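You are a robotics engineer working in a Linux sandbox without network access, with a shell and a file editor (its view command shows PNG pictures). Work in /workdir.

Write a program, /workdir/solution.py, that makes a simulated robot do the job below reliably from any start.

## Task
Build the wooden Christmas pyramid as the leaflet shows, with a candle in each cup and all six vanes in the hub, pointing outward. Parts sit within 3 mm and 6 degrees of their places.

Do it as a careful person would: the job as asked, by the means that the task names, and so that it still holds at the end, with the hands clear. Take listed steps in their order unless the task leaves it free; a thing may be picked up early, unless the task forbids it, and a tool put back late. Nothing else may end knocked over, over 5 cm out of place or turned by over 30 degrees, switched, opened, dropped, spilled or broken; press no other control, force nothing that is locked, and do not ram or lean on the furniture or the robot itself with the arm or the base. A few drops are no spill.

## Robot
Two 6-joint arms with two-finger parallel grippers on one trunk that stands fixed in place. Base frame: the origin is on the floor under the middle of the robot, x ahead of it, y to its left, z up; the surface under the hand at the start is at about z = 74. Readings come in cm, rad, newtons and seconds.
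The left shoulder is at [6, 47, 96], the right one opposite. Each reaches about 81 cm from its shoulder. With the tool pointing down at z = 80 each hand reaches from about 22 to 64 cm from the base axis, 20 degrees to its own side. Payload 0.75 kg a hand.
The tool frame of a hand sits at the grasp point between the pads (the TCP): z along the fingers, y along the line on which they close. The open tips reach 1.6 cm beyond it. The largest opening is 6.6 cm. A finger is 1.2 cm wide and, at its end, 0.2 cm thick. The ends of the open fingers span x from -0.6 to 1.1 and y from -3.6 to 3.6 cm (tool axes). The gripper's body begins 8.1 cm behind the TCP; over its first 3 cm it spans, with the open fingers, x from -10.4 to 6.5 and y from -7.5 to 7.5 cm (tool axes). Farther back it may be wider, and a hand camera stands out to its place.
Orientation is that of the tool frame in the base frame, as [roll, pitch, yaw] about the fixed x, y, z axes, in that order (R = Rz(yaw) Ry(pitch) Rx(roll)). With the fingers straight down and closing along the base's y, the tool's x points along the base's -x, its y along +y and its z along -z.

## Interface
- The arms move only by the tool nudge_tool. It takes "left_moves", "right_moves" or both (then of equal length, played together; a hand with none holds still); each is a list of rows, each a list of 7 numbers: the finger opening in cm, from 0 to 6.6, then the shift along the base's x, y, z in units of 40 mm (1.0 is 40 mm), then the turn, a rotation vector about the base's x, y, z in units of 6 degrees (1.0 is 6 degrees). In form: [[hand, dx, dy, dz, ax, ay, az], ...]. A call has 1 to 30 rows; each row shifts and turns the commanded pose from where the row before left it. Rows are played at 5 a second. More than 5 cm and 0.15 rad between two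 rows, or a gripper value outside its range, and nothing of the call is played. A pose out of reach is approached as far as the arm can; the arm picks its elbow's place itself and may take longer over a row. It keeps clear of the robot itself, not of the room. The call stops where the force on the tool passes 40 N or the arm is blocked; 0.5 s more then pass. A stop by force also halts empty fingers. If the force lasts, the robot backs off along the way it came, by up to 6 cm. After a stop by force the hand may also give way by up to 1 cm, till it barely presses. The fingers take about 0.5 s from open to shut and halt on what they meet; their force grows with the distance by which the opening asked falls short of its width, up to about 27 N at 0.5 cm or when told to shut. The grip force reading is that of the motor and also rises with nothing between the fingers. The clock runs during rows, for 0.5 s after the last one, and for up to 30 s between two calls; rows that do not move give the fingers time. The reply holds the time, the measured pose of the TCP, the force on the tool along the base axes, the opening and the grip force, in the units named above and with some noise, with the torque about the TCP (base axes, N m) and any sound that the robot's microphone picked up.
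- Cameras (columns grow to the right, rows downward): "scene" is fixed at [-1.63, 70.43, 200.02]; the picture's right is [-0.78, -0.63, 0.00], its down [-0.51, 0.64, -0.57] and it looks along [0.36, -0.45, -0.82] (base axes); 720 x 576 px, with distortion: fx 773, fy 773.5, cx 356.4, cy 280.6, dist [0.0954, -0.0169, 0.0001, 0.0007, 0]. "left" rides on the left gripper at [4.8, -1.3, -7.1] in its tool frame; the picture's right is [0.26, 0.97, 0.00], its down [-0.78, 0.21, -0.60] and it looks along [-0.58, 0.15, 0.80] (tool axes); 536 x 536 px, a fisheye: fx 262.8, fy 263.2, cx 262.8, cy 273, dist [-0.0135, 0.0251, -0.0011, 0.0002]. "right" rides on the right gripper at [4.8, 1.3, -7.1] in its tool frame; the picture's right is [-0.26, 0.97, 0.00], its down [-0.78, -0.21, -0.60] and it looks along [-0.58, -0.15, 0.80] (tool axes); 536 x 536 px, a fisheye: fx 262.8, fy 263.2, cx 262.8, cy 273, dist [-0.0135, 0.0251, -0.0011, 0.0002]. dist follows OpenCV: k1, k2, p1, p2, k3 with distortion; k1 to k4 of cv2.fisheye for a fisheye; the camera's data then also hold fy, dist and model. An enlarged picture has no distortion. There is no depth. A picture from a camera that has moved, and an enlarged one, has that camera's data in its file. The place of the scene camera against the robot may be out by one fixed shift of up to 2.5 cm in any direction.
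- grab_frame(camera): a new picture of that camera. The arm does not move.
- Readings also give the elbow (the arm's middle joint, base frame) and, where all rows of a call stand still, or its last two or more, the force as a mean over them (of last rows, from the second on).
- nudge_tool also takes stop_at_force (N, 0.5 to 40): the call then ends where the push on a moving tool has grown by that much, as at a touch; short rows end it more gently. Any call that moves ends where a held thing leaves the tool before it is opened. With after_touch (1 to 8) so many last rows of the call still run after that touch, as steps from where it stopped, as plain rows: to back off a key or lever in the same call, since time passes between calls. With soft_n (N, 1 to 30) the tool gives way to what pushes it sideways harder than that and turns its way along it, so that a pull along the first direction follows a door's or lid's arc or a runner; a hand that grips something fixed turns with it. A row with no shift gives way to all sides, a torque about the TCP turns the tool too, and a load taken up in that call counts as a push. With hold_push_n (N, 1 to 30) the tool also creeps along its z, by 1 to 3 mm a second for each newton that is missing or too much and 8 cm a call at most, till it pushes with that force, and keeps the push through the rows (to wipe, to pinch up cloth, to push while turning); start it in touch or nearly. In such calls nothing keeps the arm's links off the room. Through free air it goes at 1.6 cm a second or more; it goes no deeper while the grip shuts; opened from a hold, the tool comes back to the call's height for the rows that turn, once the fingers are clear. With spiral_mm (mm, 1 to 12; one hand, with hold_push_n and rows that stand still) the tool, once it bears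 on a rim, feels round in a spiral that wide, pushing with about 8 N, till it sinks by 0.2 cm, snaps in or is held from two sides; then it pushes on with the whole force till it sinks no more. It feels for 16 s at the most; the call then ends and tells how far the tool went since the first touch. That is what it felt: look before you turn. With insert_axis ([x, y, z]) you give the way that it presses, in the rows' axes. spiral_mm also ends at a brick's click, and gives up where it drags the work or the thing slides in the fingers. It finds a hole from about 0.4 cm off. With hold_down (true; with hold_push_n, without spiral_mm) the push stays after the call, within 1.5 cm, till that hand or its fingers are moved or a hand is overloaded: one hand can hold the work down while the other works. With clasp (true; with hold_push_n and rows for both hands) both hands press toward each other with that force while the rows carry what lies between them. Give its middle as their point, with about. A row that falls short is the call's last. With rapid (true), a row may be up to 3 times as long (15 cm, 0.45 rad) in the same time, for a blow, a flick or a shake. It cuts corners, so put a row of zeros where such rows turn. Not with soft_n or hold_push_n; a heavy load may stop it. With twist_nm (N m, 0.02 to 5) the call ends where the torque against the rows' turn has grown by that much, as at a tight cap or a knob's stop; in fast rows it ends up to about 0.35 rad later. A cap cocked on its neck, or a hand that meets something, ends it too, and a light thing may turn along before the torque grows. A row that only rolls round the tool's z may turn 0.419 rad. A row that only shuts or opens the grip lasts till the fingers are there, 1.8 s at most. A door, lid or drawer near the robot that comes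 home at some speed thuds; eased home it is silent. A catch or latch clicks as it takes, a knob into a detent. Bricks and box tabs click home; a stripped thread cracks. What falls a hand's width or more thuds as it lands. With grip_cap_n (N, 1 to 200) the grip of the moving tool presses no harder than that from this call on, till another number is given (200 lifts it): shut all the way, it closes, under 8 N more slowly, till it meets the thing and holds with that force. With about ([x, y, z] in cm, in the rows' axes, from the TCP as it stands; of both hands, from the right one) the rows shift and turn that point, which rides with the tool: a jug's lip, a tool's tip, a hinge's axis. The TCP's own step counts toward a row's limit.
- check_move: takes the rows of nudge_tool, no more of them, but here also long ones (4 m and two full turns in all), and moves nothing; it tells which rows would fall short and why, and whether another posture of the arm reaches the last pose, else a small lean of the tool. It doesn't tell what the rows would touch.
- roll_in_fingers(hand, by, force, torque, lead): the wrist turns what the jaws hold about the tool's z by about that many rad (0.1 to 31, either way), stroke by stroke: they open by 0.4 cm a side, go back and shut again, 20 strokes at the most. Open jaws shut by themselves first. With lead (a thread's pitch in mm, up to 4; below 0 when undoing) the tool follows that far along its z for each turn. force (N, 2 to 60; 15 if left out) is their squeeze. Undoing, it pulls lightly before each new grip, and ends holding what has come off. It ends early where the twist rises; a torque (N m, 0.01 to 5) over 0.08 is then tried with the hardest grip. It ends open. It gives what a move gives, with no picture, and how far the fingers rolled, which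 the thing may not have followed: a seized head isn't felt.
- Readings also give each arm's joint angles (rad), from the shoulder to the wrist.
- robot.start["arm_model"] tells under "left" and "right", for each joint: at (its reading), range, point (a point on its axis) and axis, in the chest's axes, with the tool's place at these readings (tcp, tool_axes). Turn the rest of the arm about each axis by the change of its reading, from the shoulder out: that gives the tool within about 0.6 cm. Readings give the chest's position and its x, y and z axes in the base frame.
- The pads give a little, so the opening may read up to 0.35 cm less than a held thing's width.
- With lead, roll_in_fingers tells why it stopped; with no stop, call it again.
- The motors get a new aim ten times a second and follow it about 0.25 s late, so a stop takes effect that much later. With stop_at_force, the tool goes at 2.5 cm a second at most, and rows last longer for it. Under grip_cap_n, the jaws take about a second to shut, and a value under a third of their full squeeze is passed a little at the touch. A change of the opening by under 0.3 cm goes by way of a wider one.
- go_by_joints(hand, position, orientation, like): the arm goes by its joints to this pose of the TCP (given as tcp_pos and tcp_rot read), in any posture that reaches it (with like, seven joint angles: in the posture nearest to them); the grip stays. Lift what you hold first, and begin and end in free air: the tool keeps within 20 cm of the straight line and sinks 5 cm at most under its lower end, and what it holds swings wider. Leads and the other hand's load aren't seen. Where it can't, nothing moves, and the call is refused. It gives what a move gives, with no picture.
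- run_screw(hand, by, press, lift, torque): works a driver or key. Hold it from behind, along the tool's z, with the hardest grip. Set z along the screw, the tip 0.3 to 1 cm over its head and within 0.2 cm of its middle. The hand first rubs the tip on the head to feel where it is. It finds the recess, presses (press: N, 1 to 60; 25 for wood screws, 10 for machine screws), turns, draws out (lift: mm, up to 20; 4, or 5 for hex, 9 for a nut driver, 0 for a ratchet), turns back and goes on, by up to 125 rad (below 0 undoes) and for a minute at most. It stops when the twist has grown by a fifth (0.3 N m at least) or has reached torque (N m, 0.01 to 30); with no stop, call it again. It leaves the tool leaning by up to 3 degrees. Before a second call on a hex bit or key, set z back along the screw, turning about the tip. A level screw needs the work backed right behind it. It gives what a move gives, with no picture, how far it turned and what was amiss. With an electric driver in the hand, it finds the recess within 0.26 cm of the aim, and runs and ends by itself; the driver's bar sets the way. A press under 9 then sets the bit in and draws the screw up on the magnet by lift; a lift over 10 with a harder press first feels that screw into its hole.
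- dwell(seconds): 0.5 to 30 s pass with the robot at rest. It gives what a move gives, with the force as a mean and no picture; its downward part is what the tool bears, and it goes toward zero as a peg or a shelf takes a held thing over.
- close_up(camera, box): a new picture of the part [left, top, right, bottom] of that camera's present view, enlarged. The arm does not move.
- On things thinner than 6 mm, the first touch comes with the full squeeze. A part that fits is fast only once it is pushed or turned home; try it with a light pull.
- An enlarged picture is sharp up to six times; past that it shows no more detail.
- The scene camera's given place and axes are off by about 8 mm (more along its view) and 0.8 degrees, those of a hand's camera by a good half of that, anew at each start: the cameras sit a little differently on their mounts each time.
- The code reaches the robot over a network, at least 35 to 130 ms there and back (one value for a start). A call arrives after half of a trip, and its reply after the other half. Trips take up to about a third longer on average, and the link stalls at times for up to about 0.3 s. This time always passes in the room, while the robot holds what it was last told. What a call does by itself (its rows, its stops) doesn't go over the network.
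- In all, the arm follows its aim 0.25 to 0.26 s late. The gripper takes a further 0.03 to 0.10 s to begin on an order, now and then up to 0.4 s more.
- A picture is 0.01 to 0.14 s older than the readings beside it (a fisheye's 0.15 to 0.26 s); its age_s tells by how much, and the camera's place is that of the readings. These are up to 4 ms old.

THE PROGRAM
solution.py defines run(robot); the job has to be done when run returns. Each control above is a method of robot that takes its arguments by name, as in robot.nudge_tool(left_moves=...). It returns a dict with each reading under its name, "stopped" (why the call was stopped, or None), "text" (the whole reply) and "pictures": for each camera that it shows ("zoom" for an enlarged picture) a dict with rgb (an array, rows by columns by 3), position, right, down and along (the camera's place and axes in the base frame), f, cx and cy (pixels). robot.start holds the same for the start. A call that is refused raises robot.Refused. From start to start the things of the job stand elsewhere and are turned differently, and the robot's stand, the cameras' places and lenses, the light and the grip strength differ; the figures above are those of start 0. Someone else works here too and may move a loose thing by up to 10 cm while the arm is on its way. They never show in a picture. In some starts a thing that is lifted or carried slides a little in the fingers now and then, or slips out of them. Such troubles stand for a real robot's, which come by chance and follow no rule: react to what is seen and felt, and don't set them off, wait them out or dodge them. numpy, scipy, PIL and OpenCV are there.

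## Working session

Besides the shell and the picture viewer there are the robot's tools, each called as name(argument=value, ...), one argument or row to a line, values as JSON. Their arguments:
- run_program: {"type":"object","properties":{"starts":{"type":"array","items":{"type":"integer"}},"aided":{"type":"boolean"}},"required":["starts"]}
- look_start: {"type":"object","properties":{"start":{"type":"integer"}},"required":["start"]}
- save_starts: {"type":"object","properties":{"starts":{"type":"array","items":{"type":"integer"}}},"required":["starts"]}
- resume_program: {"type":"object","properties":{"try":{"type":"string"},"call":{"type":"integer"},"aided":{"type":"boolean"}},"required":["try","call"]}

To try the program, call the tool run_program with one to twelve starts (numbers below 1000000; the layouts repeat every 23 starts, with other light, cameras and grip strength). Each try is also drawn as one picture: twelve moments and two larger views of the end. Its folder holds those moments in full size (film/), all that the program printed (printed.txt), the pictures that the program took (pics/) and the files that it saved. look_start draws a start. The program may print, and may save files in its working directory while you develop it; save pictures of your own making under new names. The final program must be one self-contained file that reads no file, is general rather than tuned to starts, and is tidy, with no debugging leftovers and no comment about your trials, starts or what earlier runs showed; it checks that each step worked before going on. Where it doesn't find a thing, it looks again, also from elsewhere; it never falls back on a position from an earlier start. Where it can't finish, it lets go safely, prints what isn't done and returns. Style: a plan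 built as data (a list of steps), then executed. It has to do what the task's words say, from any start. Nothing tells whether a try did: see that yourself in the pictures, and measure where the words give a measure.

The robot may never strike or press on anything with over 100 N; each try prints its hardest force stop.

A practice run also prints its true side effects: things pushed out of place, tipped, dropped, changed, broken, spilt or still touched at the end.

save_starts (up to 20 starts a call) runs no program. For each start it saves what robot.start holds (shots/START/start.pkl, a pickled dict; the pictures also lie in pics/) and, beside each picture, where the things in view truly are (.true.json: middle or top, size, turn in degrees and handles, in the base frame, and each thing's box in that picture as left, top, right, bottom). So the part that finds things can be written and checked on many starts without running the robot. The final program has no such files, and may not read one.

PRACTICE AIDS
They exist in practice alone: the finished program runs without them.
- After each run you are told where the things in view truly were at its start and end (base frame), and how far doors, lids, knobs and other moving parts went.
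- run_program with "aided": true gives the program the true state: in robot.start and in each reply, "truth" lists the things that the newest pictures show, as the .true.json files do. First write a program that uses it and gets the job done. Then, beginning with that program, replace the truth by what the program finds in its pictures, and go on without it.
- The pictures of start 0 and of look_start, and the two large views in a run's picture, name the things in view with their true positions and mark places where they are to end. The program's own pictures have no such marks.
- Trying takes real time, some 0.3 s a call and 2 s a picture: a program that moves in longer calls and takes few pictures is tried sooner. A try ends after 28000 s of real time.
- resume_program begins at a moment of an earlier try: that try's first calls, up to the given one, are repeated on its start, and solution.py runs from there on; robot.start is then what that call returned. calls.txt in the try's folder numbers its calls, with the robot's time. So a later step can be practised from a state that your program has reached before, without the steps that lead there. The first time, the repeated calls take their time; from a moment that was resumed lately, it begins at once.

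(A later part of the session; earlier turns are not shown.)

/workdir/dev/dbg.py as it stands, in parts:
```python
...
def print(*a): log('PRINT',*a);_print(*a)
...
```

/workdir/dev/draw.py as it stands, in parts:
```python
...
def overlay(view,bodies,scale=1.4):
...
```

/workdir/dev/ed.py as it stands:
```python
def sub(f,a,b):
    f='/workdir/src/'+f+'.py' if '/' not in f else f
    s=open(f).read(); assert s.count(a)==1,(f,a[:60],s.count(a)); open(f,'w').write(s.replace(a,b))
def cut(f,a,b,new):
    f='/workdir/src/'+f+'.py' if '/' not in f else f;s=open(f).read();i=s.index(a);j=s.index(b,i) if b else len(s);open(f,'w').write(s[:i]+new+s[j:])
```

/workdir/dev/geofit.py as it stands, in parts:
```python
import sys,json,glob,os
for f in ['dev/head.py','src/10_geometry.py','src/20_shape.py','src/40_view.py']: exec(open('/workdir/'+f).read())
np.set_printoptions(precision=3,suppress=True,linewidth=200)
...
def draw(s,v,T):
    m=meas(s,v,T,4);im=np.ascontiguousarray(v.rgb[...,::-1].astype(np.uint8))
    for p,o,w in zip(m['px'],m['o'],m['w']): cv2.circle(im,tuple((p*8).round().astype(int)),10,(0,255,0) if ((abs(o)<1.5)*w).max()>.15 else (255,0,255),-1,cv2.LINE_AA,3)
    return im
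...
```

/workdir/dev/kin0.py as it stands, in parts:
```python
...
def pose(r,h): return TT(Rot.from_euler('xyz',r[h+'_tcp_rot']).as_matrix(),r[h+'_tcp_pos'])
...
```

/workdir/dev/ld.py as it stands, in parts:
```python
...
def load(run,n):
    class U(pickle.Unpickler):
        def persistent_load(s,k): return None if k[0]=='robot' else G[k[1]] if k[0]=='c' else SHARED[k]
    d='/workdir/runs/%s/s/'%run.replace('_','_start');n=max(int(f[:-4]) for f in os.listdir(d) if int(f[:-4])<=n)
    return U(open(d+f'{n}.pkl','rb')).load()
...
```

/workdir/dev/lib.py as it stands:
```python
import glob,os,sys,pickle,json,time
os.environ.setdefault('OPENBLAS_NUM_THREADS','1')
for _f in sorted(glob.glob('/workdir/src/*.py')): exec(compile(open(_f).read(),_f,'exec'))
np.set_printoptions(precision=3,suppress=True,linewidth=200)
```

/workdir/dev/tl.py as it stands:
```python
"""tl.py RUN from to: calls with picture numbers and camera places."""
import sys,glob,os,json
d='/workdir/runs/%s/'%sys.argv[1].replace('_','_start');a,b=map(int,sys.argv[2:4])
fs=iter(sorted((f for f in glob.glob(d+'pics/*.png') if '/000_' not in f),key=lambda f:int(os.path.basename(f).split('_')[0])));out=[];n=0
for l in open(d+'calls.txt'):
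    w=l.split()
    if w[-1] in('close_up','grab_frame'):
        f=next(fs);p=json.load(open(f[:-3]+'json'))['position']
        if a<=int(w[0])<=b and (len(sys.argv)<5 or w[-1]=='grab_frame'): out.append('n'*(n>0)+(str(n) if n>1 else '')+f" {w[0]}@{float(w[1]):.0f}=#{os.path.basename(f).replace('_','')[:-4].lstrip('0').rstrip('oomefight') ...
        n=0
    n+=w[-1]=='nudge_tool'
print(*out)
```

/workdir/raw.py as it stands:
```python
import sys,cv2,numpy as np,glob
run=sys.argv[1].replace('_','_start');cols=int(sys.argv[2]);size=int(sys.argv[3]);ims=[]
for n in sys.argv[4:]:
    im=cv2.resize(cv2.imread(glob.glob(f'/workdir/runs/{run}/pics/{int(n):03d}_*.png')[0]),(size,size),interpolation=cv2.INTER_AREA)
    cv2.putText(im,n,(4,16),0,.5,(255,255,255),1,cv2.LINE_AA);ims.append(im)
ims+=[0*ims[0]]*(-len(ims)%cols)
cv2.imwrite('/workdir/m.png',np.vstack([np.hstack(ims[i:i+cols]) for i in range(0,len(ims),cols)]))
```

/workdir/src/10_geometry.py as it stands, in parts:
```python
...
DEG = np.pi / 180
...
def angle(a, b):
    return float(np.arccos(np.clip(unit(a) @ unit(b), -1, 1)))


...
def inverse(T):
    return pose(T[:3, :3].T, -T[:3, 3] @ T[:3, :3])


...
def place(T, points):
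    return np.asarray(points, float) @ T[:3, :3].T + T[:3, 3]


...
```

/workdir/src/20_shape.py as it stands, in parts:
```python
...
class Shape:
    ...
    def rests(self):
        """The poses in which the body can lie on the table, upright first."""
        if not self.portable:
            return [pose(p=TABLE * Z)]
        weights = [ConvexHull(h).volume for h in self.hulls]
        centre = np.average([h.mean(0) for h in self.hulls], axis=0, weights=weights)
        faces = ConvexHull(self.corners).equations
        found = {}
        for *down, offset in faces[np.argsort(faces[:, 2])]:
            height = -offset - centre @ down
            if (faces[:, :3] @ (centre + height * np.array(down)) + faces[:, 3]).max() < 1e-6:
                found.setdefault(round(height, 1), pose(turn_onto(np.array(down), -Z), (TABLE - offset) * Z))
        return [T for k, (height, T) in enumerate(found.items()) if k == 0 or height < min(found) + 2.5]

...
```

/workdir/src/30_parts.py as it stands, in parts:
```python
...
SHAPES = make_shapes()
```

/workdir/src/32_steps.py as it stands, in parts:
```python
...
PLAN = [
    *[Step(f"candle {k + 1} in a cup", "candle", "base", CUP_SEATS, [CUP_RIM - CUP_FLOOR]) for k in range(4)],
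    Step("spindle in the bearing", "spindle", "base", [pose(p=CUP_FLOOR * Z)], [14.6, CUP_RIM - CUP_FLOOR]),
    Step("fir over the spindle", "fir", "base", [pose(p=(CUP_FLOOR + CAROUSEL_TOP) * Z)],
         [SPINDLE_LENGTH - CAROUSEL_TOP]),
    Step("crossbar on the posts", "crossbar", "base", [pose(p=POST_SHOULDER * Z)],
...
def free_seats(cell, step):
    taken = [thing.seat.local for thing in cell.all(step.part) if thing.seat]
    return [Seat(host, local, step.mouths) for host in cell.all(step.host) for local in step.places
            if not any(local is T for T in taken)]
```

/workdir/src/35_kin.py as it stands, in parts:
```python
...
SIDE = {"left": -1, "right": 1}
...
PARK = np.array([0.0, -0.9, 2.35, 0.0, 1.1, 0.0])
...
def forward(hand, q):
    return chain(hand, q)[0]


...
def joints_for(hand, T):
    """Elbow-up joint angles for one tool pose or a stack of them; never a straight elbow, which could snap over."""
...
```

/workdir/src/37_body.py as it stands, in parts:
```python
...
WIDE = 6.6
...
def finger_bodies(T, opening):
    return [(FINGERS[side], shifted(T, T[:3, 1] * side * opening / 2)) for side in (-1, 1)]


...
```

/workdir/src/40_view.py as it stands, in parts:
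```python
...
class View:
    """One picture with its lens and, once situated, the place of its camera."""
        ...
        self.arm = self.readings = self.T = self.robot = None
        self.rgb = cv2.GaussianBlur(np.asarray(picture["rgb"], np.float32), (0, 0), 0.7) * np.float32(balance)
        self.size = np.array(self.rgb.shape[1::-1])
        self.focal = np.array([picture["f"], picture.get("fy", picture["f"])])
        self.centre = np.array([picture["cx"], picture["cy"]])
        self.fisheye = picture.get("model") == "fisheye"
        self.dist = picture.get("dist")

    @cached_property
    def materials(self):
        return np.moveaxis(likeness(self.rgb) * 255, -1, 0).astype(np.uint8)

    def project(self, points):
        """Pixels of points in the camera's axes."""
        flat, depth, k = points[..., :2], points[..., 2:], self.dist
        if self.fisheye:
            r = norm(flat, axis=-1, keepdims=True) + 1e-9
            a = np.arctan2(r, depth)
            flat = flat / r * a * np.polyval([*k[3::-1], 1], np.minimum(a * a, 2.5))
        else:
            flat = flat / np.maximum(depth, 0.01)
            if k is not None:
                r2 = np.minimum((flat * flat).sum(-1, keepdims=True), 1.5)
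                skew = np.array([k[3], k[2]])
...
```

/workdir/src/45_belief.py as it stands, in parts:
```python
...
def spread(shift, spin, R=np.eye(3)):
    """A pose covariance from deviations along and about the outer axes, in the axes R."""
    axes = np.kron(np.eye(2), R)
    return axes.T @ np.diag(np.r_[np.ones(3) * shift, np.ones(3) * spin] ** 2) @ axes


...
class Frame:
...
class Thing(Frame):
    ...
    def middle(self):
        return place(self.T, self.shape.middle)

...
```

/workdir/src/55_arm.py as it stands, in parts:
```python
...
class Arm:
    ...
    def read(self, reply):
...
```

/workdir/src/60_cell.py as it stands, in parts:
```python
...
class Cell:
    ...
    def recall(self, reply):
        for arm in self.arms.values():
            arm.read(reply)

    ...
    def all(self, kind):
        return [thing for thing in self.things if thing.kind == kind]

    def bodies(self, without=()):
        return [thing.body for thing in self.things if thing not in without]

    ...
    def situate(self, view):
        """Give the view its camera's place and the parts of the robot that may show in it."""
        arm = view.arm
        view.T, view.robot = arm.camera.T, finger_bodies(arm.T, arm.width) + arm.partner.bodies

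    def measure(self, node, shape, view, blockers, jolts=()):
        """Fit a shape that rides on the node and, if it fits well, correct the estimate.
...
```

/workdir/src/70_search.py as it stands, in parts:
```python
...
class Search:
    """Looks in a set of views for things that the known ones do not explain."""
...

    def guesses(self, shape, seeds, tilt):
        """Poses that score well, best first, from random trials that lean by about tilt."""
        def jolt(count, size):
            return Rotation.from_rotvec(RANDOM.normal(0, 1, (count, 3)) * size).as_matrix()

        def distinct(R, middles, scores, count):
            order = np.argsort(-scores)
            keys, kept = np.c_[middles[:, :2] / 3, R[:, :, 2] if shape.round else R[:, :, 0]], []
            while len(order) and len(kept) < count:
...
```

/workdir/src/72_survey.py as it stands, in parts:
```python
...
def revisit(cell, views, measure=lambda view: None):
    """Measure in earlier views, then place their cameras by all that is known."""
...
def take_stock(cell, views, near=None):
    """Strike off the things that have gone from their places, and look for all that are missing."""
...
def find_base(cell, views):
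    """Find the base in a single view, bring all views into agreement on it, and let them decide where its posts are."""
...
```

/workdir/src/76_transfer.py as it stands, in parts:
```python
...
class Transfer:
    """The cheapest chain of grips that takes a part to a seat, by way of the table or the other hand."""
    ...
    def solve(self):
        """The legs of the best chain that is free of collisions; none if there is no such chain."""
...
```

```bash
cd /workdir; python3 raw.py 053_512 3 500 318 322 326 331 340 375; cat dev/ld.py dev/drop.py dev/dbg.py b.sh
```

```text
exec(open('/workdir/dev/lib.py').read())
exec(open('/workdir/dev/draw.py').read())
G=globals()
SHARED={**{('s',k):s for k,s in SHAPES.items()},**{('p',st.part,i,j):p for j,st in enumerate(PLAN) for i,p in enumerate(st.places)}}
def load(run,n):
    class U(pickle.Unpickler):
        def persistent_load(s,k): return None if k[0]=='robot' else G[k[1]] if k[0]=='c' else SHARED[k]
    d='/workdir/runs/%s/s/'%run.replace('_','_start');n=max(int(f[:-4]) for f in os.listdir(d) if int(f[:-4])<=n)
    return U(open(d+f'{n}.pkl','rb')).load()
def moves(run):
    f=open('/workdir/runs/%s/moves.pkl'%run.replace('_','_start'),'rb');M=[]
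    while 1:
        try: M.append(pickle.load(f))
        except EOFError: return M
def gname(l):
    return f"{l.action[:3]}{l.arm.hand[0].upper()}{l.grip.width}/{angle(l.tool[:3,2],-Z)/DEG:.0f}{'^' if l.tool[2,0]>0.1 else ''}"+('~%.0f'%(norm(turn_vector(l.grip.skew[:3,:3]))/DEG) if l.action=='pick' and l.grip.skew.trace()<3.99 else '')
import json,glob
def pic(run,n,cell,hand):
    d='/workdir/runs/%s/'%run.replace('_','_start')
    k=sum(1 for l in open(d+'calls.txt') if l.split() and l.split()[0].isdigit() and int(l.split()[0])<=n and l.split()[-1] in('close_up','grab_frame'))
    fs=sorted((f for f in glob.glob(d+'pics/*.png') if '/000_' not in f),key=lambda f:int(os.path.basename(f).split('_')[0]))
    f=fs[k-1];p=json.load(open(f[:-3]+'json'));p['rgb']=cv2.imread(f)[...,::-1]
    v=View(p,getattr(cell.arms[hand],'balance',1));v.arm=cell.arms[hand];v.readings=cell.reply;cell.situate(v);return v
def wides(run,a,b,cell):
    d='/workdir/runs/%s/'%run.replace('_','_start');M=moves(run);V=[]
    import re
    hands={int(m[1]):m[2] for m in re.finditer(r'look (\d+) ([lr])',open(d+'log.txt').read())}
    for l in open(d+'calls.txt'):
        w=l.split()
        if w[-1]=='grab_frame' and a<=int(w[0])<=b:
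            n=int(w[0]);r={}
            for h in SIDE:
                q=[m for m in M if m[1]==h and m[0]<=n][-1][5];T=forward(h,q)
                r.update({h+'_joint angles':np.insert(q,2,0),h+'_tcp_pos':T[:3,3],h+'_tcp_rot':Rotation.from_matrix(T[:3,:3]).as_euler('xyz'),h+'_gripper_width':6.6})
            cell.recall(r);v=pic(run,n,cell,'left' if hands[n]=='l' else 'right');v.readings=r;v.n=n;V.append(v)
    cell.recall(cell.reply);return V
exec(open('/workdir/dev/plan.py').read().split("if __name__")[0])
kind=sys.argv[1];res=Counter();rng=np.random.default_rng(1);t0=time.time()
for st in ('46','53','32'):
  for ri,rest in enumerate(SHAPES[kind].rests):
    for rep in range(4 if ri and rest[2,2]>-.99 else 0):
        cell=world(st)
        for step in PLAN:
            if step.part==kind: break
            t=next(t for t in cell.all(step.part) if not t.seat);s=free_seats(cell,step)[0];t.parent,t.local,t.seat=s.host,s.local,s
        t=cell.all(kind)[0];t.handled=True
        while 1:
            p=t.origin[:3,3]+rng.uniform(0,1)*(cell.kit[0].T[:3,3]-t.origin[:3,3])+rng.normal(0,5,3)
            t.local=pose(about_z(rng.uniform(0,7)),p*[1,1,0])@rest
            if clearance([t.body],cell.bodies([t]),1)>0 and cell.inland(t.middle)>2: break
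        legs=Transfer(cell,t,free_seats(cell,step)).solve()
        res[round(angle(rest[:3,2],Z)/DEG),'-'.join(l.action[:3] for l in legs[1:]) or 'NONE r%.0f c%.1f'%(reach(t.middle),clearance([t.body],cell.bodies([t]),9))]+=1
print(kind,'%.0fs'%(time.time()-t0),dict(sorted(res.items())))
import pickle,time,os,sys,traceback
np.set_printoptions(precision=2,suppress=True,linewidth=200)
class D: seen={}; calls=0; pics=0; truth={}; view=None; marks=[]; cell=None; resume=None; stop=None; limit=3000; t0=time.time(); out=None; raw=True
def log(*a):
    if D.out is None: D.out=open('log.txt','w',buffering=1)
    _print(f'[{D.calls}]',*a,file=D.out)
_print=print
def print(*a): log('PRINT',*a);_print(*a)
def wrap(owner,name):
    old=owner[name] if isinstance(owner,dict) else getattr(owner,name)
    def deco(f):
        new=lambda *a,**k:f(old,*a,**k)
        owner.__setitem__(name,new) if isinstance(owner,dict) else setattr(owner,name,new)
    return deco
G=globals()
class Enough(Exception): pass
def flush():
    v=D.view
    if v is None: return
    D.view=None
    if D.marks or v.fisheye:
        if D.marks: D.cell.situate(v)
        im=overlay(v,D.cell.bodies(),1);cv2.putText(im,f'{v.n} '+' '.join(D.marks)[:70],(4,16),0,.45,(255,255,255),1,cv2.LINE_AA)
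        os.makedirs('o',exist_ok=True);cv2.imwrite(f'o/{v.n}.jpg',im);log('  look',v.n,v.arm.hand[0],*D.marks)
    D.marks=[]
@wrap(Cell,'call')
def _(old,cell,name,**k):
    D.cell=cell;flush()
    if time.time()-D.t0>D.limit or os.path.exists('/tmp/stop'): raise Enough
    D.calls+=1;r=old(cell,name,**k)
    if r.get('truth'):
        D.truth=r['truth']
        for u in D.truth:
            k=KIND.get(u['name'])
            if k and KIT.count(k)==1:
                t=cell.kit[KIT.index(k)]
                if k in D.seen and not t.handled and norm(np.subtract(u['centre'],D.seen[k]))>0.5: log('== MOVED',k,D.seen.pop(k),u['centre'],'hands',*[a.T[:3,3].round() for a in cell.arms.values()])
                D.seen.setdefault(k,u['centre'])
    if r.get('stopped'): log('STOPPED',r['stopped'])
    for line in r['text'].split('\n'):
        if 'sound' in line.lower() or 'heard' in line.lower(): log('SOUND',line[:200])
    return r
@wrap(Cell,'picture')
def _(old,cell,*a):
    v=old(cell,*a);v.n=D.calls;D.view=v;return v
@wrap(Cell,'track')
def _(old,cell,t,view,*a):
    A=inverse(view.arm.camera.T)@t.T;m=old(cell,t,view,*a);B=inverse(view.arm.camera.T)@t.T
    if view is D.view and (m is not None or not view.fisheye): D.marks.append(f"{t.kind[:3]}:"+('-' if m is None else f"{m*100:.0f}/{norm(place(A,t.shape.middle)-place(B,t.shape.middle))*10:.1f}mm/{norm(gap(A,B)[1])/DEG:.1f}d"))
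    return m
def force(arm): return np.array(arm.cell.reply[arm.hand+'_force'])
@wrap(Arm,'settle')
def _(old,arm,T,within):
    c=D.calls;old(arm,T,within);flush()
    if D.calls>c: log('  settle',D.calls-c,arm.miss(T)*10)
@wrap(Insertion,'line_up')
def _(old,s,mouth,above):
    old(s,mouth,above);log('  lined up above %.1f off %.1f'%((s.height()-mouth)*10,s.offset()*10))
for _n in ('press_home','slide_base','turn_hub','rake','look_for','put_aside','find_in_hand','inspect','withdraw','survey'):
    @wrap(G,_n)
    def _(old,*a):
        log('==',old.__name__,*[getattr(v,'kind',getattr(v,'hand','%.0f'%(v/DEG) if isinstance(v,float) else '')) for v in a],'t',D.cell.reply['t'] if D.cell else 0)
        try: old(*a)
        finally:
            flush()
            for t in [v for v in a if isinstance(v,Thing)] or ([t for t in D.cell.kit if t.seat] if old.__name__=='inspect' else []): log('  ->' if old.__name__!='inspect' else '  =>',t.found,state(t))
            if old.__name__ in('survey','look_for'): log('== missing',[t.kind for t in D.cell.kit if not t.found])
@wrap(Arm,'jaws')
def _(old,arm,o):
    p=place(arm.T,PINCH);old(arm,o);log('  jaws',arm.hand[0],round(o,2),arm.width,'moved',(place(arm.T,PINCH)-p)*10,force(arm))
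@wrap(Arm,'glide')
def _(old,arm,T,pace=1.0,free=True):
    p=place(arm.T,PINCH);old(arm,T,pace,free)
    if not free: log('   went',((place(arm.T,PINCH)-p)*10).round(1),'miss',(arm.miss(T)*10).round(1),'F',force(arm))
@wrap(G,'lower')
def _(old,arm,tool_at,height,to,step,*a):
    h=height();r=old(arm,tool_at,height,to,step,*a)
    if h>to: log('  lower %.2f -> %.2f (%.2f)'%(h,height(),to),r)
    return r
def true_of(t):
    c=[u for u in D.truth if KIND.get(u['name'])==t.kind]
    return min(c,key=lambda u:norm(t.middle-u['centre'])) if c else None
def state(t):
    u=true_of(t);s='' if u is None else f"TRUE {u['centre']} yaw {u['yaw']} tilt {u['tilt']}"
    if t.seat: E=inverse(t.seat.T)@t.T;s+=f" seat err {E[:3,3]*10} tilt {angle(E[:3,2],Z)/DEG:.1f}"+(' yaw %.1f'%(E[1,0]/DEG))*(t.kind=='vane')
    return f"{t.kind} est {t.middle} tilt {angle(t.T[:3,2],Z)/DEG:.0f} {s}"
for _n in list(ACTIONS):
    @wrap(ACTIONS,_n)
    def _(old,leg,t):
        log('==',leg.action,t.kind,leg.arm.hand,'w',leg.grip.width,'tilt %.0f'%(angle(leg.tool[:3,2],-Z)/DEG),'camup'*int(leg.tool[2,0]>.1),'skew %.0f'%(norm(turn_vector(leg.grip.skew[:3,:3]))/DEG),'q',joints_for(leg.arm.hand,leg.tool),'t',D.cell.reply['t'],'real %.0f cpu %.0f'%(time.time()-D.t0,time.process_time()))
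        try: old(leg,t)
        finally: flush();log('  ->',state(t))
SHARED={**{('s',k):s for k,s in SHAPES.items()},**{('p',st.part,i,j):p for j,st in enumerate(PLAN) for i,p in enumerate(st.places)}}
class P(pickle.Pickler):
    def persistent_id(s,o):
        if o is D.cell.robot: return ('robot',)
        if isinstance(o,type) and G.get(o.__name__) is o: return ('c',o.__name__)
        return next((k for k,v in SHARED.items() if v is o),None)
def load(f,robot=None):
    class U(pickle.Unpickler):
        def persistent_load(s,k): return robot if k[0]=='robot' else G[k[1]] if k[0]=='c' else SHARED[k]
    return U(open(f,'rb')).load()
def snap(cell):
    for a in cell.arms.values(): a.lens.rgb=None
    cell.reply={k:v for k,v in cell.reply.items() if k!='pictures'};os.makedirs('s',exist_ok=True);P(open(f's/{D.calls}.pkl','wb')).dump(cell)
@wrap(G,'advance')
def _(old,cell,step):
    D.cell=cell;snap(cell)
    if D.stop and step.name.startswith(D.stop): raise Enough
    old(cell,step)
@wrap(G,'sight')
def _(old,arms,*a,**k):
    snap(arms[0].cell);return old(arms,*a,**k)
@wrap(G,'run')
def _(old,robot):
    try:
        if robot.start['t']>0:
            D.calls=int(D.resume.split('/')[-1]);cell=load('/workdir/runs/%s/s/%s.pkl'%tuple(D.resume.split('/')),robot)
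            log('resumed',cell.reply['t'],robot.start['t']);cell.reply=robot.start;cell.recall(robot.start);D.cell=cell;build(cell);withdraw(cell)
        else: old(robot)
    except Enough: log('enough')
    except Exception: log(traceback.format_exc());_print('CRASH',traceback.format_exc()[-300:])
    flush();log('END undone',len(undone(D.cell)),'real %.0f cpu %.0f'%(time.time()-D.t0,time.process_time()))
@wrap(Arm,'follow')
def _(old,arm,poses,*a,**k):
    q,aim,w=arm.q,arm.aim,np.r_[force(arm),arm.cell.reply[arm.hand+'_moment']]
    try: old(arm,poses,*a,**k)
    finally: pickle.dump((D.calls,arm.hand,a,q,arm.readings_for(poses[-1]),arm.q,aim,D.sent,w,np.r_[force(arm),arm.cell.reply[arm.hand+'_moment']],arm.cell.reply['t']),open('moves.pkl','ab'))
@wrap(Arm,'send')
def _(old,arm,aims,**k):
    D.sent=aims[-1];return old(arm,aims,**k)
#!/bin/bash
cd /workdir; echo "$1" > /tmp/opt.py; shift; python3 build.py dev/draw.py dev/dbg.py "$@" /tmp/opt.py; rm -f /tmp/stop; python3 -c "exec(open('solution.py').read())"
```

View /workdir/m.png

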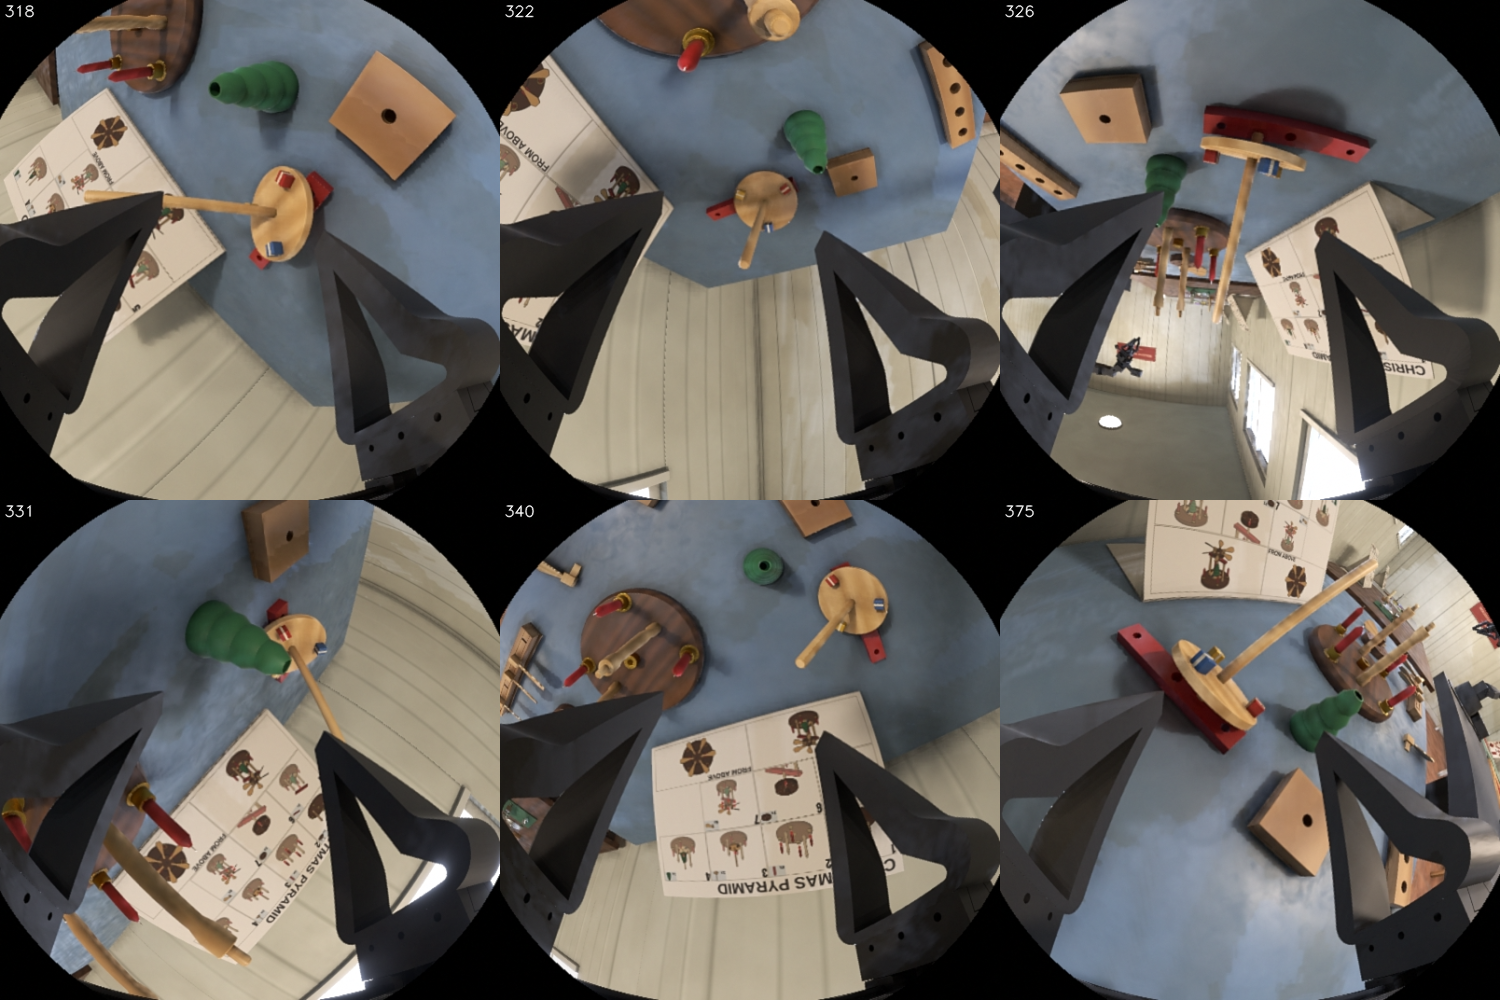

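save_starts(
  starts=[512],
)

```text
shots/512: start.pkl, pics/000_scene.true.json, pics/000_right.true.json, pics/000_left.true.json
```

```bash
cd /workdir; cat /tmp/q.py; cat dev/draw.py; cat runs/053_start512/pics/318_left.json; python3 dev/tl.py 053_512 0 280 w;  python3 dev/tl.py 053_512 400 1200 w | tr ' ' '\n' | grep -o '#[0-9]*[lr]([-0-9,]*' | awk -F, '$3<106' | tr '\n' ' '
```

```text
import sys,glob,json,os,numpy as np
sys.path.insert(0,'/workdir')
import solution as S
np.set_printoptions(precision=2,suppress=True,linewidth=200)
run,hand,a,b=sys.argv[1],sys.argv[2],int(sys.argv[3]),int(sys.argv[4])
for f in sorted(glob.glob(f'/workdir/runs/{run}/pics/*_{hand}.json'),key=lambda f:int(os.path.basename(f).split('_')[0])):
    n=int(os.path.basename(f).split('_')[0])
    if a<=n<=b:
        d=json.load(open(f))
        C=S.pose(np.c_[d['right'],d['down'],d['along']],d['position'])
        T=C@S.inverse(S.MOUNTS[hand])
        q=S.joints_for(hand,T)
        _,p,_=S.chain(hand,q)
        print(n,'tcp',T[:3,3],'z',T[:3,2],'q',q,'wrist',p[3],'elbow',p[2])
KIND={'pyramid base':'base','small red candle':'candle','carousel spindle':'spindle','turned fir':'fir','red crossbar':'crossbar','fan hub':'hub','fan vane':'vane','candle block':'holder','vane block':'rack','spindle block':'stand','pyramid leaflet':'leaflet'}
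def overlay(view,bodies,scale=1.4):
    im=cv2.resize(np.ascontiguousarray(view.rgb[...,::-1].astype(np.uint8)),None,fx=scale,fy=scale,interpolation=cv2.INTER_CUBIC)
    robot=view.robot;view.robot=[];every=bodies+robot
    for k,(s,T) in enumerate(every):
        px=edges_in_view(s,T,view,every[:k]+every[k+1:])[0][0]
        for p in px: cv2.circle(im,tuple((((p+.5)*scale-.5)*8).round().astype(int)),6,(0,255,0) if k<len(bodies) else (0,255,255),-1,cv2.LINE_AA,3)
    view.robot=robot
    return im
{"position": [44.77, 49.03, 95.59], "right": [-0.2551, 0.721, -0.6443], "down": [0.5119, 0.666, 0.5426], "along": [0.8203, -0.1914, -0.539], "f": 262.8, "cx": 262.8, "cy": 273.0, "fy": 263.2, "dist": [-0.0135, 0.0251, -0.0011, 0.0002], "model": "fisheye", "age_s": 0.208}n4 6@12=#7l(29,14,110) n 9@16=#11l(41,16,111) n 12@21=#15l(44,31,110) n 15@25=#18l(44,48,111) n 18@29=#22l(32,52,111) n 21@35=#26l(30,38,109) n2 25@44=#31r(29,-14,110) n 28@48=#35r(41,-16,111) n 31@53=#38r(44,-32,110) n 34@57=#42r(44,-48,111) n 37@61=#46r(32,-52,111) n 40@67=#50r(30,-38,109)  46@92=#58l(30,49,95)  68@118=#84l(56,19,98)  105@169=#127l(33,38,102)  121@189=#145l(57,23,103)  157@237=#185l(27,37,101)  175@260=#204l(40,9,102)  210@306=#242l(28,33,102)  226@326=#260l(45,23,102)  263@377=#299l(48,57,109)
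#484l(57,56,98 #487l(48,21,97 #490l(44,52,88 #494l(60,21,104 #538l(52,58,91 #543l(50,20,98 #547l(63,60,99 #551l(36,31,91 #594l(55,56,95 #597l(45,22,98 #601l(45,56,86 #605l(51,20,97 #648l(50,55,91 #651l(44,25,94 #655l(64,59,99 #658l(54,18,102 #702l(43,48,94 #705l(49,20,101 #709l(57,61,91 #713l(33,24,82 #752l(56,55,96 #755l(50,20,98 #759l(42,51,87 #763l(52,20,98 #806l(53,58,92 #809l(52,20,100 #812l(37,31,88 #816l(59,58,97 #857l(59,58,96 #860l(59,20,98 #864l(36,34,90 #868l(61,59,96 #911l(57,57,95 #915l(41,30,92 #918l(56,21,102 #922l(54,61,83 #961l(55,55,100 #966l(46,27,92 #971l(55,60,85 #975l(37,32,89 #1017l(57,55,97 #1022l(44,22,97 #1026l(42,55,85 #1030l(58,20,101 #1072l(48,55,91 #1077l(45,27,95 #1082l(63,62,96 #1127l(45,51,90 #1130l(49,20,100 #1134l(58,61,89 
```

```bash
cd /workdir; cat > dev/replay.py <<'EOF'
"""Rebuild a cell from a clean run's wide pictures (readings from the pictures' camera data)."""
exec(open('/workdir/dev/lib.py').read());exec(open('/workdir/dev/draw.py').read())
class Fake:
    def __init__(s,start): s.start=start
def cam(p):
    return pose(Rotation.from_matrix(np.c_[p['right'],p['down'],p['along']]).as_matrix(),p['position'])
def wide(cell,run,n):
    f=glob.glob('/workdir/runs/%s/pics/%03d_*.png'%(run.replace('_','_start'),n))[0];hand=f.split('_')[-1][:-4]
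    p=json.load(open(f[:-3]+'json'));p['rgb']=cv2.imread(f)[...,::-1];s=cell.robot.start
    mount=inverse(pose(Rotation.from_euler('xyz',s[hand+'_tcp_rot']).as_matrix(),s[hand+'_tcp_pos']))@cam(s['pictures'][hand]);r={}
    for h in SIDE:
        T=cam(p)@inverse(mount) if h==hand else forward(h,PARK);q=joints_for(h,T)
        r.update({h+'_joint angles':np.insert(q,2,0),h+'_tcp_pos':T[:3,3],h+'_tcp_rot':Rotation.from_matrix(T[:3,:3]).as_euler('xyz'),h+'_gripper_width':6.6})
    cell.reply=r;cell.recall(r);v=View(p,cell.arms[hand].balance);v.arm=cell.arms[hand];v.readings=r;v.n=n;cell.situate(v);return v
def surveyed(run):
    cell=Cell(Fake(pickle.load(open('/workdir/shots/%s/start.pkl'%run.split('_')[1],'rb'))));views=[]
    for arm in cell.arms.values():
        ns=sorted(int(os.path.basename(f).split('_')[0]) for f in glob.glob('/workdir/runs/%s/pics/*_%s.png'%(run.replace('_','_start'),arm.hand)))[1:7]
        own=[wide(cell,run,n) for n in ns]
        for shape, T in finger_bodies(np.eye(4), WIDE):
            finger = Frame(cell.belief, arm, T, spread(0.03, 0.004))
            revisit(cell, own, lambda view: cell.measure(finger, shape, view, []))
        views+=own
    find_base(cell,views);take_stock(cell,views)
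    return cell,views
def sheet(views,bodies,cols=2,scale=1.3):
    ims=[overlay(v,bodies,scale) for v in views];ims+=[0*ims[0]]*(-len(ims)%cols)
    cv2.imwrite('/workdir/m.png',np.vstack([np.hstack(ims[i:i+cols]) for i in range(0,len(ims),cols)]))
EOF
cat > /tmp/r1.py <<'EOF'
exec(open('/workdir/dev/replay.py').read())
run='053_512';t0=time.time();cell,V=surveyed(run);print(time.time()-t0,[t.kind for t in cell.kit if not t.found])
for st in PLAN[:4]:
    t=next(t for t in cell.all('candle') if not t.seat);s=free_seats(cell,st)[0];t.parent,t.local,t.seat=s.host,s.local,s
sp=cell.all('spindle')[0];sp.found=False;sp.handled=True
print([ (round(angle(r[:3,2],Z)/DEG), place(r,sp.shape.middle)[2].round(1)) for r in sp.shape.rests])
views=[wide(cell,run,n) for n in (318,322,326,331)]
_c=Search.check
def check(s,shape,T,tilt,nested=.3):
    m,F=_c(s,shape,T,tilt,nested);print('  tilt',tilt,place(T,shape.middle).round(1),round(angle(T[:3,2],Z)/DEG),'->',place(F,shape.middle).round(1),round(angle(F[:3,2],Z)/DEG),'mark %.2f'%m);return m,F
Search.check=check
_t=Search.trials
def trials(s,*a):
    r=_t(s,*a);print('seeds',[len(x[1]) for x in r]);return r
Search.trials=trials
take_stock(cell,views,np.array([60,42,75.]));print(sp.found,sp.middle)
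sheet(views,cell.bodies())
EOF
python3 /tmp/r1.py
```

```text
18.205217599868774 []
[(0, np.float64(83.9)), (20, np.float64(83.4)), (104, np.float64(76.8))]
seeds [161, 161, 153]
  tilt 0 [60.1 40.8 83.4] 20 -> [60.3 40.8 83.4] 20 mark -0.17
  tilt 0 [63.5 43.3 83.4] 20 -> [63.4 43.8 83.4] 20 mark -0.22
  tilt 0 [63.8 46.7 83.9] 0 -> [64.  46.8 83.9] 0 mark -0.19
  tilt 0 [61.  49.8 83.4] 20 -> [60.9 50.4 83.4] 20 mark -0.21
  tilt 0 [63.9 50.8 83.4] 20 -> [63.5 51.2 83.4] 20 mark -0.20
  tilt 0 [66.8 44.7 83.4] 20 -> [66.9 45.2 83.4] 20 mark -0.50
  tilt 0 [53.6 43.7 76.8] 104 -> [53.9 43.7 76.8] 104 mark -0.49
  tilt 0.6 [66.5 50.1 76.3] 104 -> [66.  50.3 76.2] 99 mark -0.79
  tilt 0.6 [58.8 51.  76.6] 106 -> [58.8 51.2 76.5] 99 mark -0.88
  tilt 0.6 [59.7 55.2 76.2] 102 -> [60.  54.8 76.5] 88 mark -1.46
  tilt 0.6 [63.5 49.3 76.3] 103 -> [64.5 49.1 76.8] 104 mark -0.34
  tilt 0.6 [53.4 44.  77.1] 100 -> [53.7 43.8 77.1] 102 mark -0.53
  tilt 0.6 [63.4 39.  76.6] 105 -> [63.2 38.5 76.2] 102 mark -0.99
  tilt 0.6 [68.1 47.3 76.3] 104 -> [67.8 47.3 76.3] 108 mark -1.06
  tilt 0.6 [62.7 51.6 76.4] 105 -> [62.4 51.4 76.6] 97 mark -0.78
  tilt 0.6 [67.4 52.7 76.3] 103 -> [67.8 52.1 76.2] 96 mark -1.09
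  tilt 0.6 [53.6 43.6 76.6] 102 -> [53.7 43.6 76.2] 101 mark -0.52
  tilt 0.6 [66.8 48.1 76.4] 104 -> [66.8 48.  76. ] 105 mark -0.82
  tilt 0.6 [68.2 45.6 76.3] 102 -> [68.2 45.6 76.5] 93 mark -1.29
  tilt 0.6 [61.3 55.2 76.4] 103 -> [61.4 55.4 76.3] 96 mark -1.19
  tilt 0.6 [62.2 39.2 76.4] 104 -> [62.4 38.9 76.4] 108 mark -1.04
seeds [157, 157, 152]
  tilt 0 [61.6 40.8 83.4] 20 -> [61.6 40.8 83.5] 20 mark -0.10
  tilt 0 [61.3 43.7 83.9] 0 -> [60.8 44.1 83.9] 0 mark -0.19
  tilt 0 [63.8 46.8 83.9] 0 -> [64.  46.8 83.9] 0 mark -0.21
  tilt 0 [62.1 50.2 83.4] 20 -> [61.7 50.3 83.4] 20 mark -0.22
  tilt 0 [67.9 42.3 83.4] 20 -> [68.1 42.3 83.4] 20 mark -0.63
  tilt 0 [65.9 50.  76.8] 104 -> [64.9 49.6 76.8] 104 mark -0.40
  tilt 0 [53.8 43.7 76.8] 104 -> [53.9 43.9 76.8] 104 mark -0.46
  tilt 0.6 [66.  50.4 76.3] 103 -> [65.2 50.1 76. ] 100 mark -0.74
  tilt 0.6 [62.7 51.9 76.3] 105 -> [62.4 51.2 76. ] 101 mark -0.78
  tilt 0.6 [67.6 47.5 76.3] 101 -> [67.4 47.7 76.2] 102 mark -0.90
  tilt 0.6 [57.5 51.  76.9] 106 -> [57.7 51.4 76.9] 95 mark -1.04
  tilt 0.6 [53.9 43.8 76.9] 103 -> [53.8 43.6 76.2] 101 mark -0.50
  tilt 0.6 [62.  38.3 76.4] 105 -> [62.  38.  76.2] 98 mark -1.12
  tilt 0.6 [59.8 55.1 76.5] 101 -> [59.7 54.9 76.3] 97 mark -1.10
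  tilt 0.6 [65.1 49.4 76.6] 105 -> [65.3 49.8 76.1] 100 mark -0.70
  tilt 0.6 [60.4 52.  76.6] 102 -> [60.4 52.3 76.3] 99 mark -0.87
  tilt 0.6 [53.7 43.1 76.7] 107 -> [53.9 43.6 76.3] 102 mark -0.43
  tilt 0.6 [61.5 39.4 76.6] 105 -> [62.2 38.8 76.7] 108 mark -0.84
  tilt 0.6 [61.4 35.1 76.3] 101 -> [61.5 34.7 76.3] 100 mark -1.09
  tilt 0.6 [67.  53.1 76.5] 105 -> [67.  52.5 76.4] 83 mark -1.81
  tilt 0.6 [68.3 45.  76.2] 104 -> [67.  44.8 76.3] 100 mark -0.92
seeds [150, 150, 146]
  tilt 0 [61.5 40.7 83.4] 20 -> [61.6 40.8 83.5] 20 mark -0.09
  tilt 0 [61.7 43.7 83.9] 0 -> [62.  43.7 83.9] 0 mark -0.27
  tilt 0 [62.8 47.3 83.9] 0 -> [62.7 47.6 83.9] 0 mark -0.17
  tilt 0 [66.1 47.2 83.4] 20 -> [66.  47.5 83.4] 20 mark -0.13
  tilt 0 [66.9 43.4 83.4] 20 -> [66.9 43.4 83.4] 20 mark -0.42
  tilt 0 [62.1 50.2 83.4] 20 -> [61.6 50.3 83.4] 20 mark -0.22
  tilt 0 [65.2 50.2 83.4] 20 -> [65.2 50.6 83.4] 20 mark -0.39
  tilt 0.6 [61.5 51.8 76.6] 102 -> [61.4 52.3 76.3] 99 mark -0.89
  tilt 0.6 [56.6 35.6 76.6] 103 -> [56.8 35.9 76.7] 98 mark -0.97
  tilt 0.6 [68.4 46.6 77. ] 104 -> [68.9 46.6 76.6] 103 mark -0.68
  tilt 0.6 [66.9 54.  76.6] 105 -> [66.7 53.6 76.4] 105 mark -0.63
  tilt 0.6 [63.5 39.1 76.8] 106 -> [63.7 39.1 77. ] 106 mark -0.69
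  tilt 0.6 [62.6 55.7 76.7] 102 -> [62.6 55.  76.7] 99 mark -0.87
  tilt 0.6 [53.5 48.3 76.6] 104 -> [53.8 47.9 76.4] 102 mark -0.77
  tilt 0.6 [67.7 47.2 76.1] 102 -> [67.5 47.4 76.1] 103 mark -0.86
  tilt 0.6 [62.5 51.5 76.9] 103 -> [62.4 51.3 76.5] 98 mark -0.77
  tilt 0.6 [53.6 43.5 76.8] 102 -> [53.7 43.7 76.2] 101 mark -0.52
  tilt 0.6 [61.6 39.  76.6] 104 -> [62.3 38.8 76.8] 107 mark -0.80
  tilt 0.6 [57.9 49.2 76.5] 104 -> [58.4 48.9 76.4] 106 mark -1.04
  tilt 0.6 [61.8 55.8 76.3] 104 -> [61.9 55.6 76.3] 104 mark -0.74
  tilt 0.6 [64.8 50.8 76.5] 104 -> [65.2 50.  76.1] 100 mark -0.68
seeds [152, 152, 146]
  tilt 0 [60.3 40.9 83.4] 20 -> [60.6 40.9 83.4] 20 mark -0.06
  tilt 0 [62.  43.6 83.9] 0 -> [62.2 43.7 83.9] 0 mark -0.26
  tilt 0 [64.4 46.8 83.9] 0 -> [65.  47.1 83.9] 0 mark -0.16
  tilt 0 [62.1 50.1 83.4] 20 -> [62.1 49.9 83.4] 20 mark -0.29
  tilt 0 [66.6 41.8 83.4] 20 -> [66.8 42.4 83.4] 20 mark -0.53
  tilt 0 [65.1 50.3 83.4] 20 -> [65.1 50.7 83.4] 20 mark -0.38
  tilt 0 [53.7 43.6 76.8] 104 -> [53.9 43.7 76.8] 104 mark -0.46
  tilt 0.6 [66.1 50.  76.4] 105 -> [65.2 49.9 76.1] 101 mark -0.68
  tilt 0.6 [60.5 52.  76.6] 104 -> [60.7 51.6 76.4] 100 mark -0.74
  tilt 0.6 [61.9 39.1 76.7] 102 -> [62.3 38.8 76.8] 107 mark -0.76
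  tilt 0.6 [62.8 34.6 76.1] 103 -> [62.8 34.3 76.2] 105 mark -1.24
  tilt 0.6 [68.8 45.1 76.5] 104 -> [69.5 45.4 76.3] 103 mark -0.91
  tilt 0.6 [68. 49. 77.] 101 -> [67.7 48.7 76.9] 97 mark -0.87
  tilt 0.6 [53.8 42.7 76.3] 104 -> [53.7 44.3 75.4] 99 mark -0.85
  tilt 0.6 [61.3 39.4 76.4] 106 -> [62.  38.8 76.4] 104 mark -0.69
  tilt 0.6 [53.8 43.8 76.8] 103 -> [53.7 44.3 75.4] 99 mark -0.86
  tilt 0.6 [62.4 51.5 76.4] 100 -> [62.4 51.4 76.6] 98 mark -0.78
  tilt 0.6 [60.3 54.9 76.1] 103 -> [59.8 54.7 76. ] 94 mark -1.36
  tilt 0.6 [67.4 48.2 76.3] 103 -> [67.1 48.1 76. ] 104 mark -0.83
  tilt 0.6 [57.2 35.9 76.7] 102 -> [57.  35.8 76.9] 102 mark -0.75
  tilt 0.6 [69.7 42.1 76.3] 105 -> [70.2 42.5 76.5] 111 mark -1.18
False [59.018 58.954 83.898]
```

```bash
cd /workdir; cat > /tmp/e2.py <<'EOF'
import sys;sys.path.insert(0,'/workdir/dev')
from ed import sub,cut
sub('20_shape','''    @cached_property
    def rests(self):
''','''    @cached_property
    def centre(self):
        """The centre of mass."""
        return np.average([h.mean(0) for h in self.hulls], axis=0, weights=[ConvexHull(h).volume for h in self.hulls])

    @cached_property
    def rests(self):
''')
sub('20_shape','''        weights = [ConvexHull(h).volume for h in self.hulls]
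        centre = np.average([h.mean(0) for h in self.hulls], axis=0, weights=weights)
        faces = ConvexHull(self.corners).equations
        found = {}
''','''        faces, found = ConvexHull(self.corners).equations, {}
''')
sub('20_shape','''            height = -offset - centre @ down
            if (faces[:, :3] @ (centre + height''','''            height = -offset - self.centre @ down
            if (faces[:, :3] @ (self.centre + height''')
s=open('/workdir/src/70_search.py').read();i=s.index('    def guesses');j=s.index('    def check')
s=s[:i]+s[i:j].replace('shape.middle','shape.centre').replace('middles','centres')+s[j:]
open('/workdir/src/70_search.py','w').write(s)
EOF
python3 /tmp/e2.py; cat > /tmp/r2.py <<'EOF'
exec(open('/workdir/dev/replay.py').read())
run='053_512';t0=time.time();cell,V=surveyed(run);print(time.time()-t0,[t.kind for t in cell.kit if not t.found])
print({k:(s.middle.round(1),s.centre.round(1)) for k,s in SHAPES.items()})
for st in PLAN[:4]:
    t=next(t for t in cell.all('candle') if not t.seat);s=free_seats(cell,st)[0];t.parent,t.local,t.seat=s.host,s.local,s
sp=cell.all('spindle')[0];sp.handled=True
for ns in [(318,322,326,331),(375,378,381,386),(430,434,438,442),(484,487,490,494),(538,543,547,551),(594,597,601,605),(648,651,655,658),(702,705,709,713)]:
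    sp.found=False;t0=time.time()
    views=[wide(cell,run,n) for n in ns]
    take_stock(cell,views,np.array([60,42,75.]));print(ns,sp.found,sp.middle,angle(sp.T[:3,2],Z)/DEG,'%.0fs'%(time.time()-t0),[t.kind for t in cell.kit if not t.found],flush=True)
    if sp.found: sheet(views,cell.bodies());print([l.action+l.arm.hand for l in Transfer(cell,sp,free_seats(cell,PLAN[4])).solve()])
EOF
python3 /tmp/r2.py
```

```text
18.90501093864441 []
{'base': (array([0., 0., 9.]), array([-0. ,  0. ,  1.7])), 'candle': (array([0. , 0. , 3.6]), array([-0. , -0. ,  3.4])), 'spindle': (array([0. , 0. , 9.9]), array([-0. , -0. ,  4.1])), 'fir': (array([0., 0., 4.]), array([-0. , -0. ,  2.7])), 'crossbar': (array([0. , 0. , 0.6]), array([0. , 0. , 0.6])), 'hub': (array([0. , 0. , 2.6]), array([-0. , -0. ,  1.7])), 'vane': (array([4.1, 0. , 0.1]), array([ 3.6, -0. ,  0.7])), 'rack': (array([0. , 0. , 1.3]), array([0. , 0. , 1.3])), 'holder': (array([0., 0., 1.]), array([0., 0., 1.])), 'stand': (array([0., 0., 1.]), array([0., 0., 1.])), 'leaflet': (array([ 9. ,  0. , 13.2]), array([12. ,  0. ,  5.4]))}
(318, 322, 326, 331) True [60.654 39.951 83.52 ] 34.57084078806587 2s []
['pickleft', 'seatleft']
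(375, 378, 381, 386) True [60.688 39.913 83.502] 34.36839214229885 2s []
['pickleft', 'seatleft']
(430, 434, 438, 442) True [60.659 39.918 83.541] 34.57800790165794 1s []
['pickleft', 'seatleft']
(484, 487, 490, 494) True [60.663 39.938 83.529] 34.588045565714744 2s []
['pickleft', 'seatleft']
(538, 543, 547, 551) True [60.672 39.965 83.512] 34.48243104116549 1s []
['pickleft', 'seatleft']
(594, 597, 601, 605) True [60.679 39.944 83.546] 34.57936378695436 2s []
['pickleft', 'seatleft']
(648, 651, 655, 658) True [60.676 39.948 83.564] 34.57040560797486 2s []
['pickleft', 'seatleft']
(702, 705, 709, 713) True [60.655 39.93  83.557] 34.58547081674906 2s []
['pickleft', 'seatleft']
```

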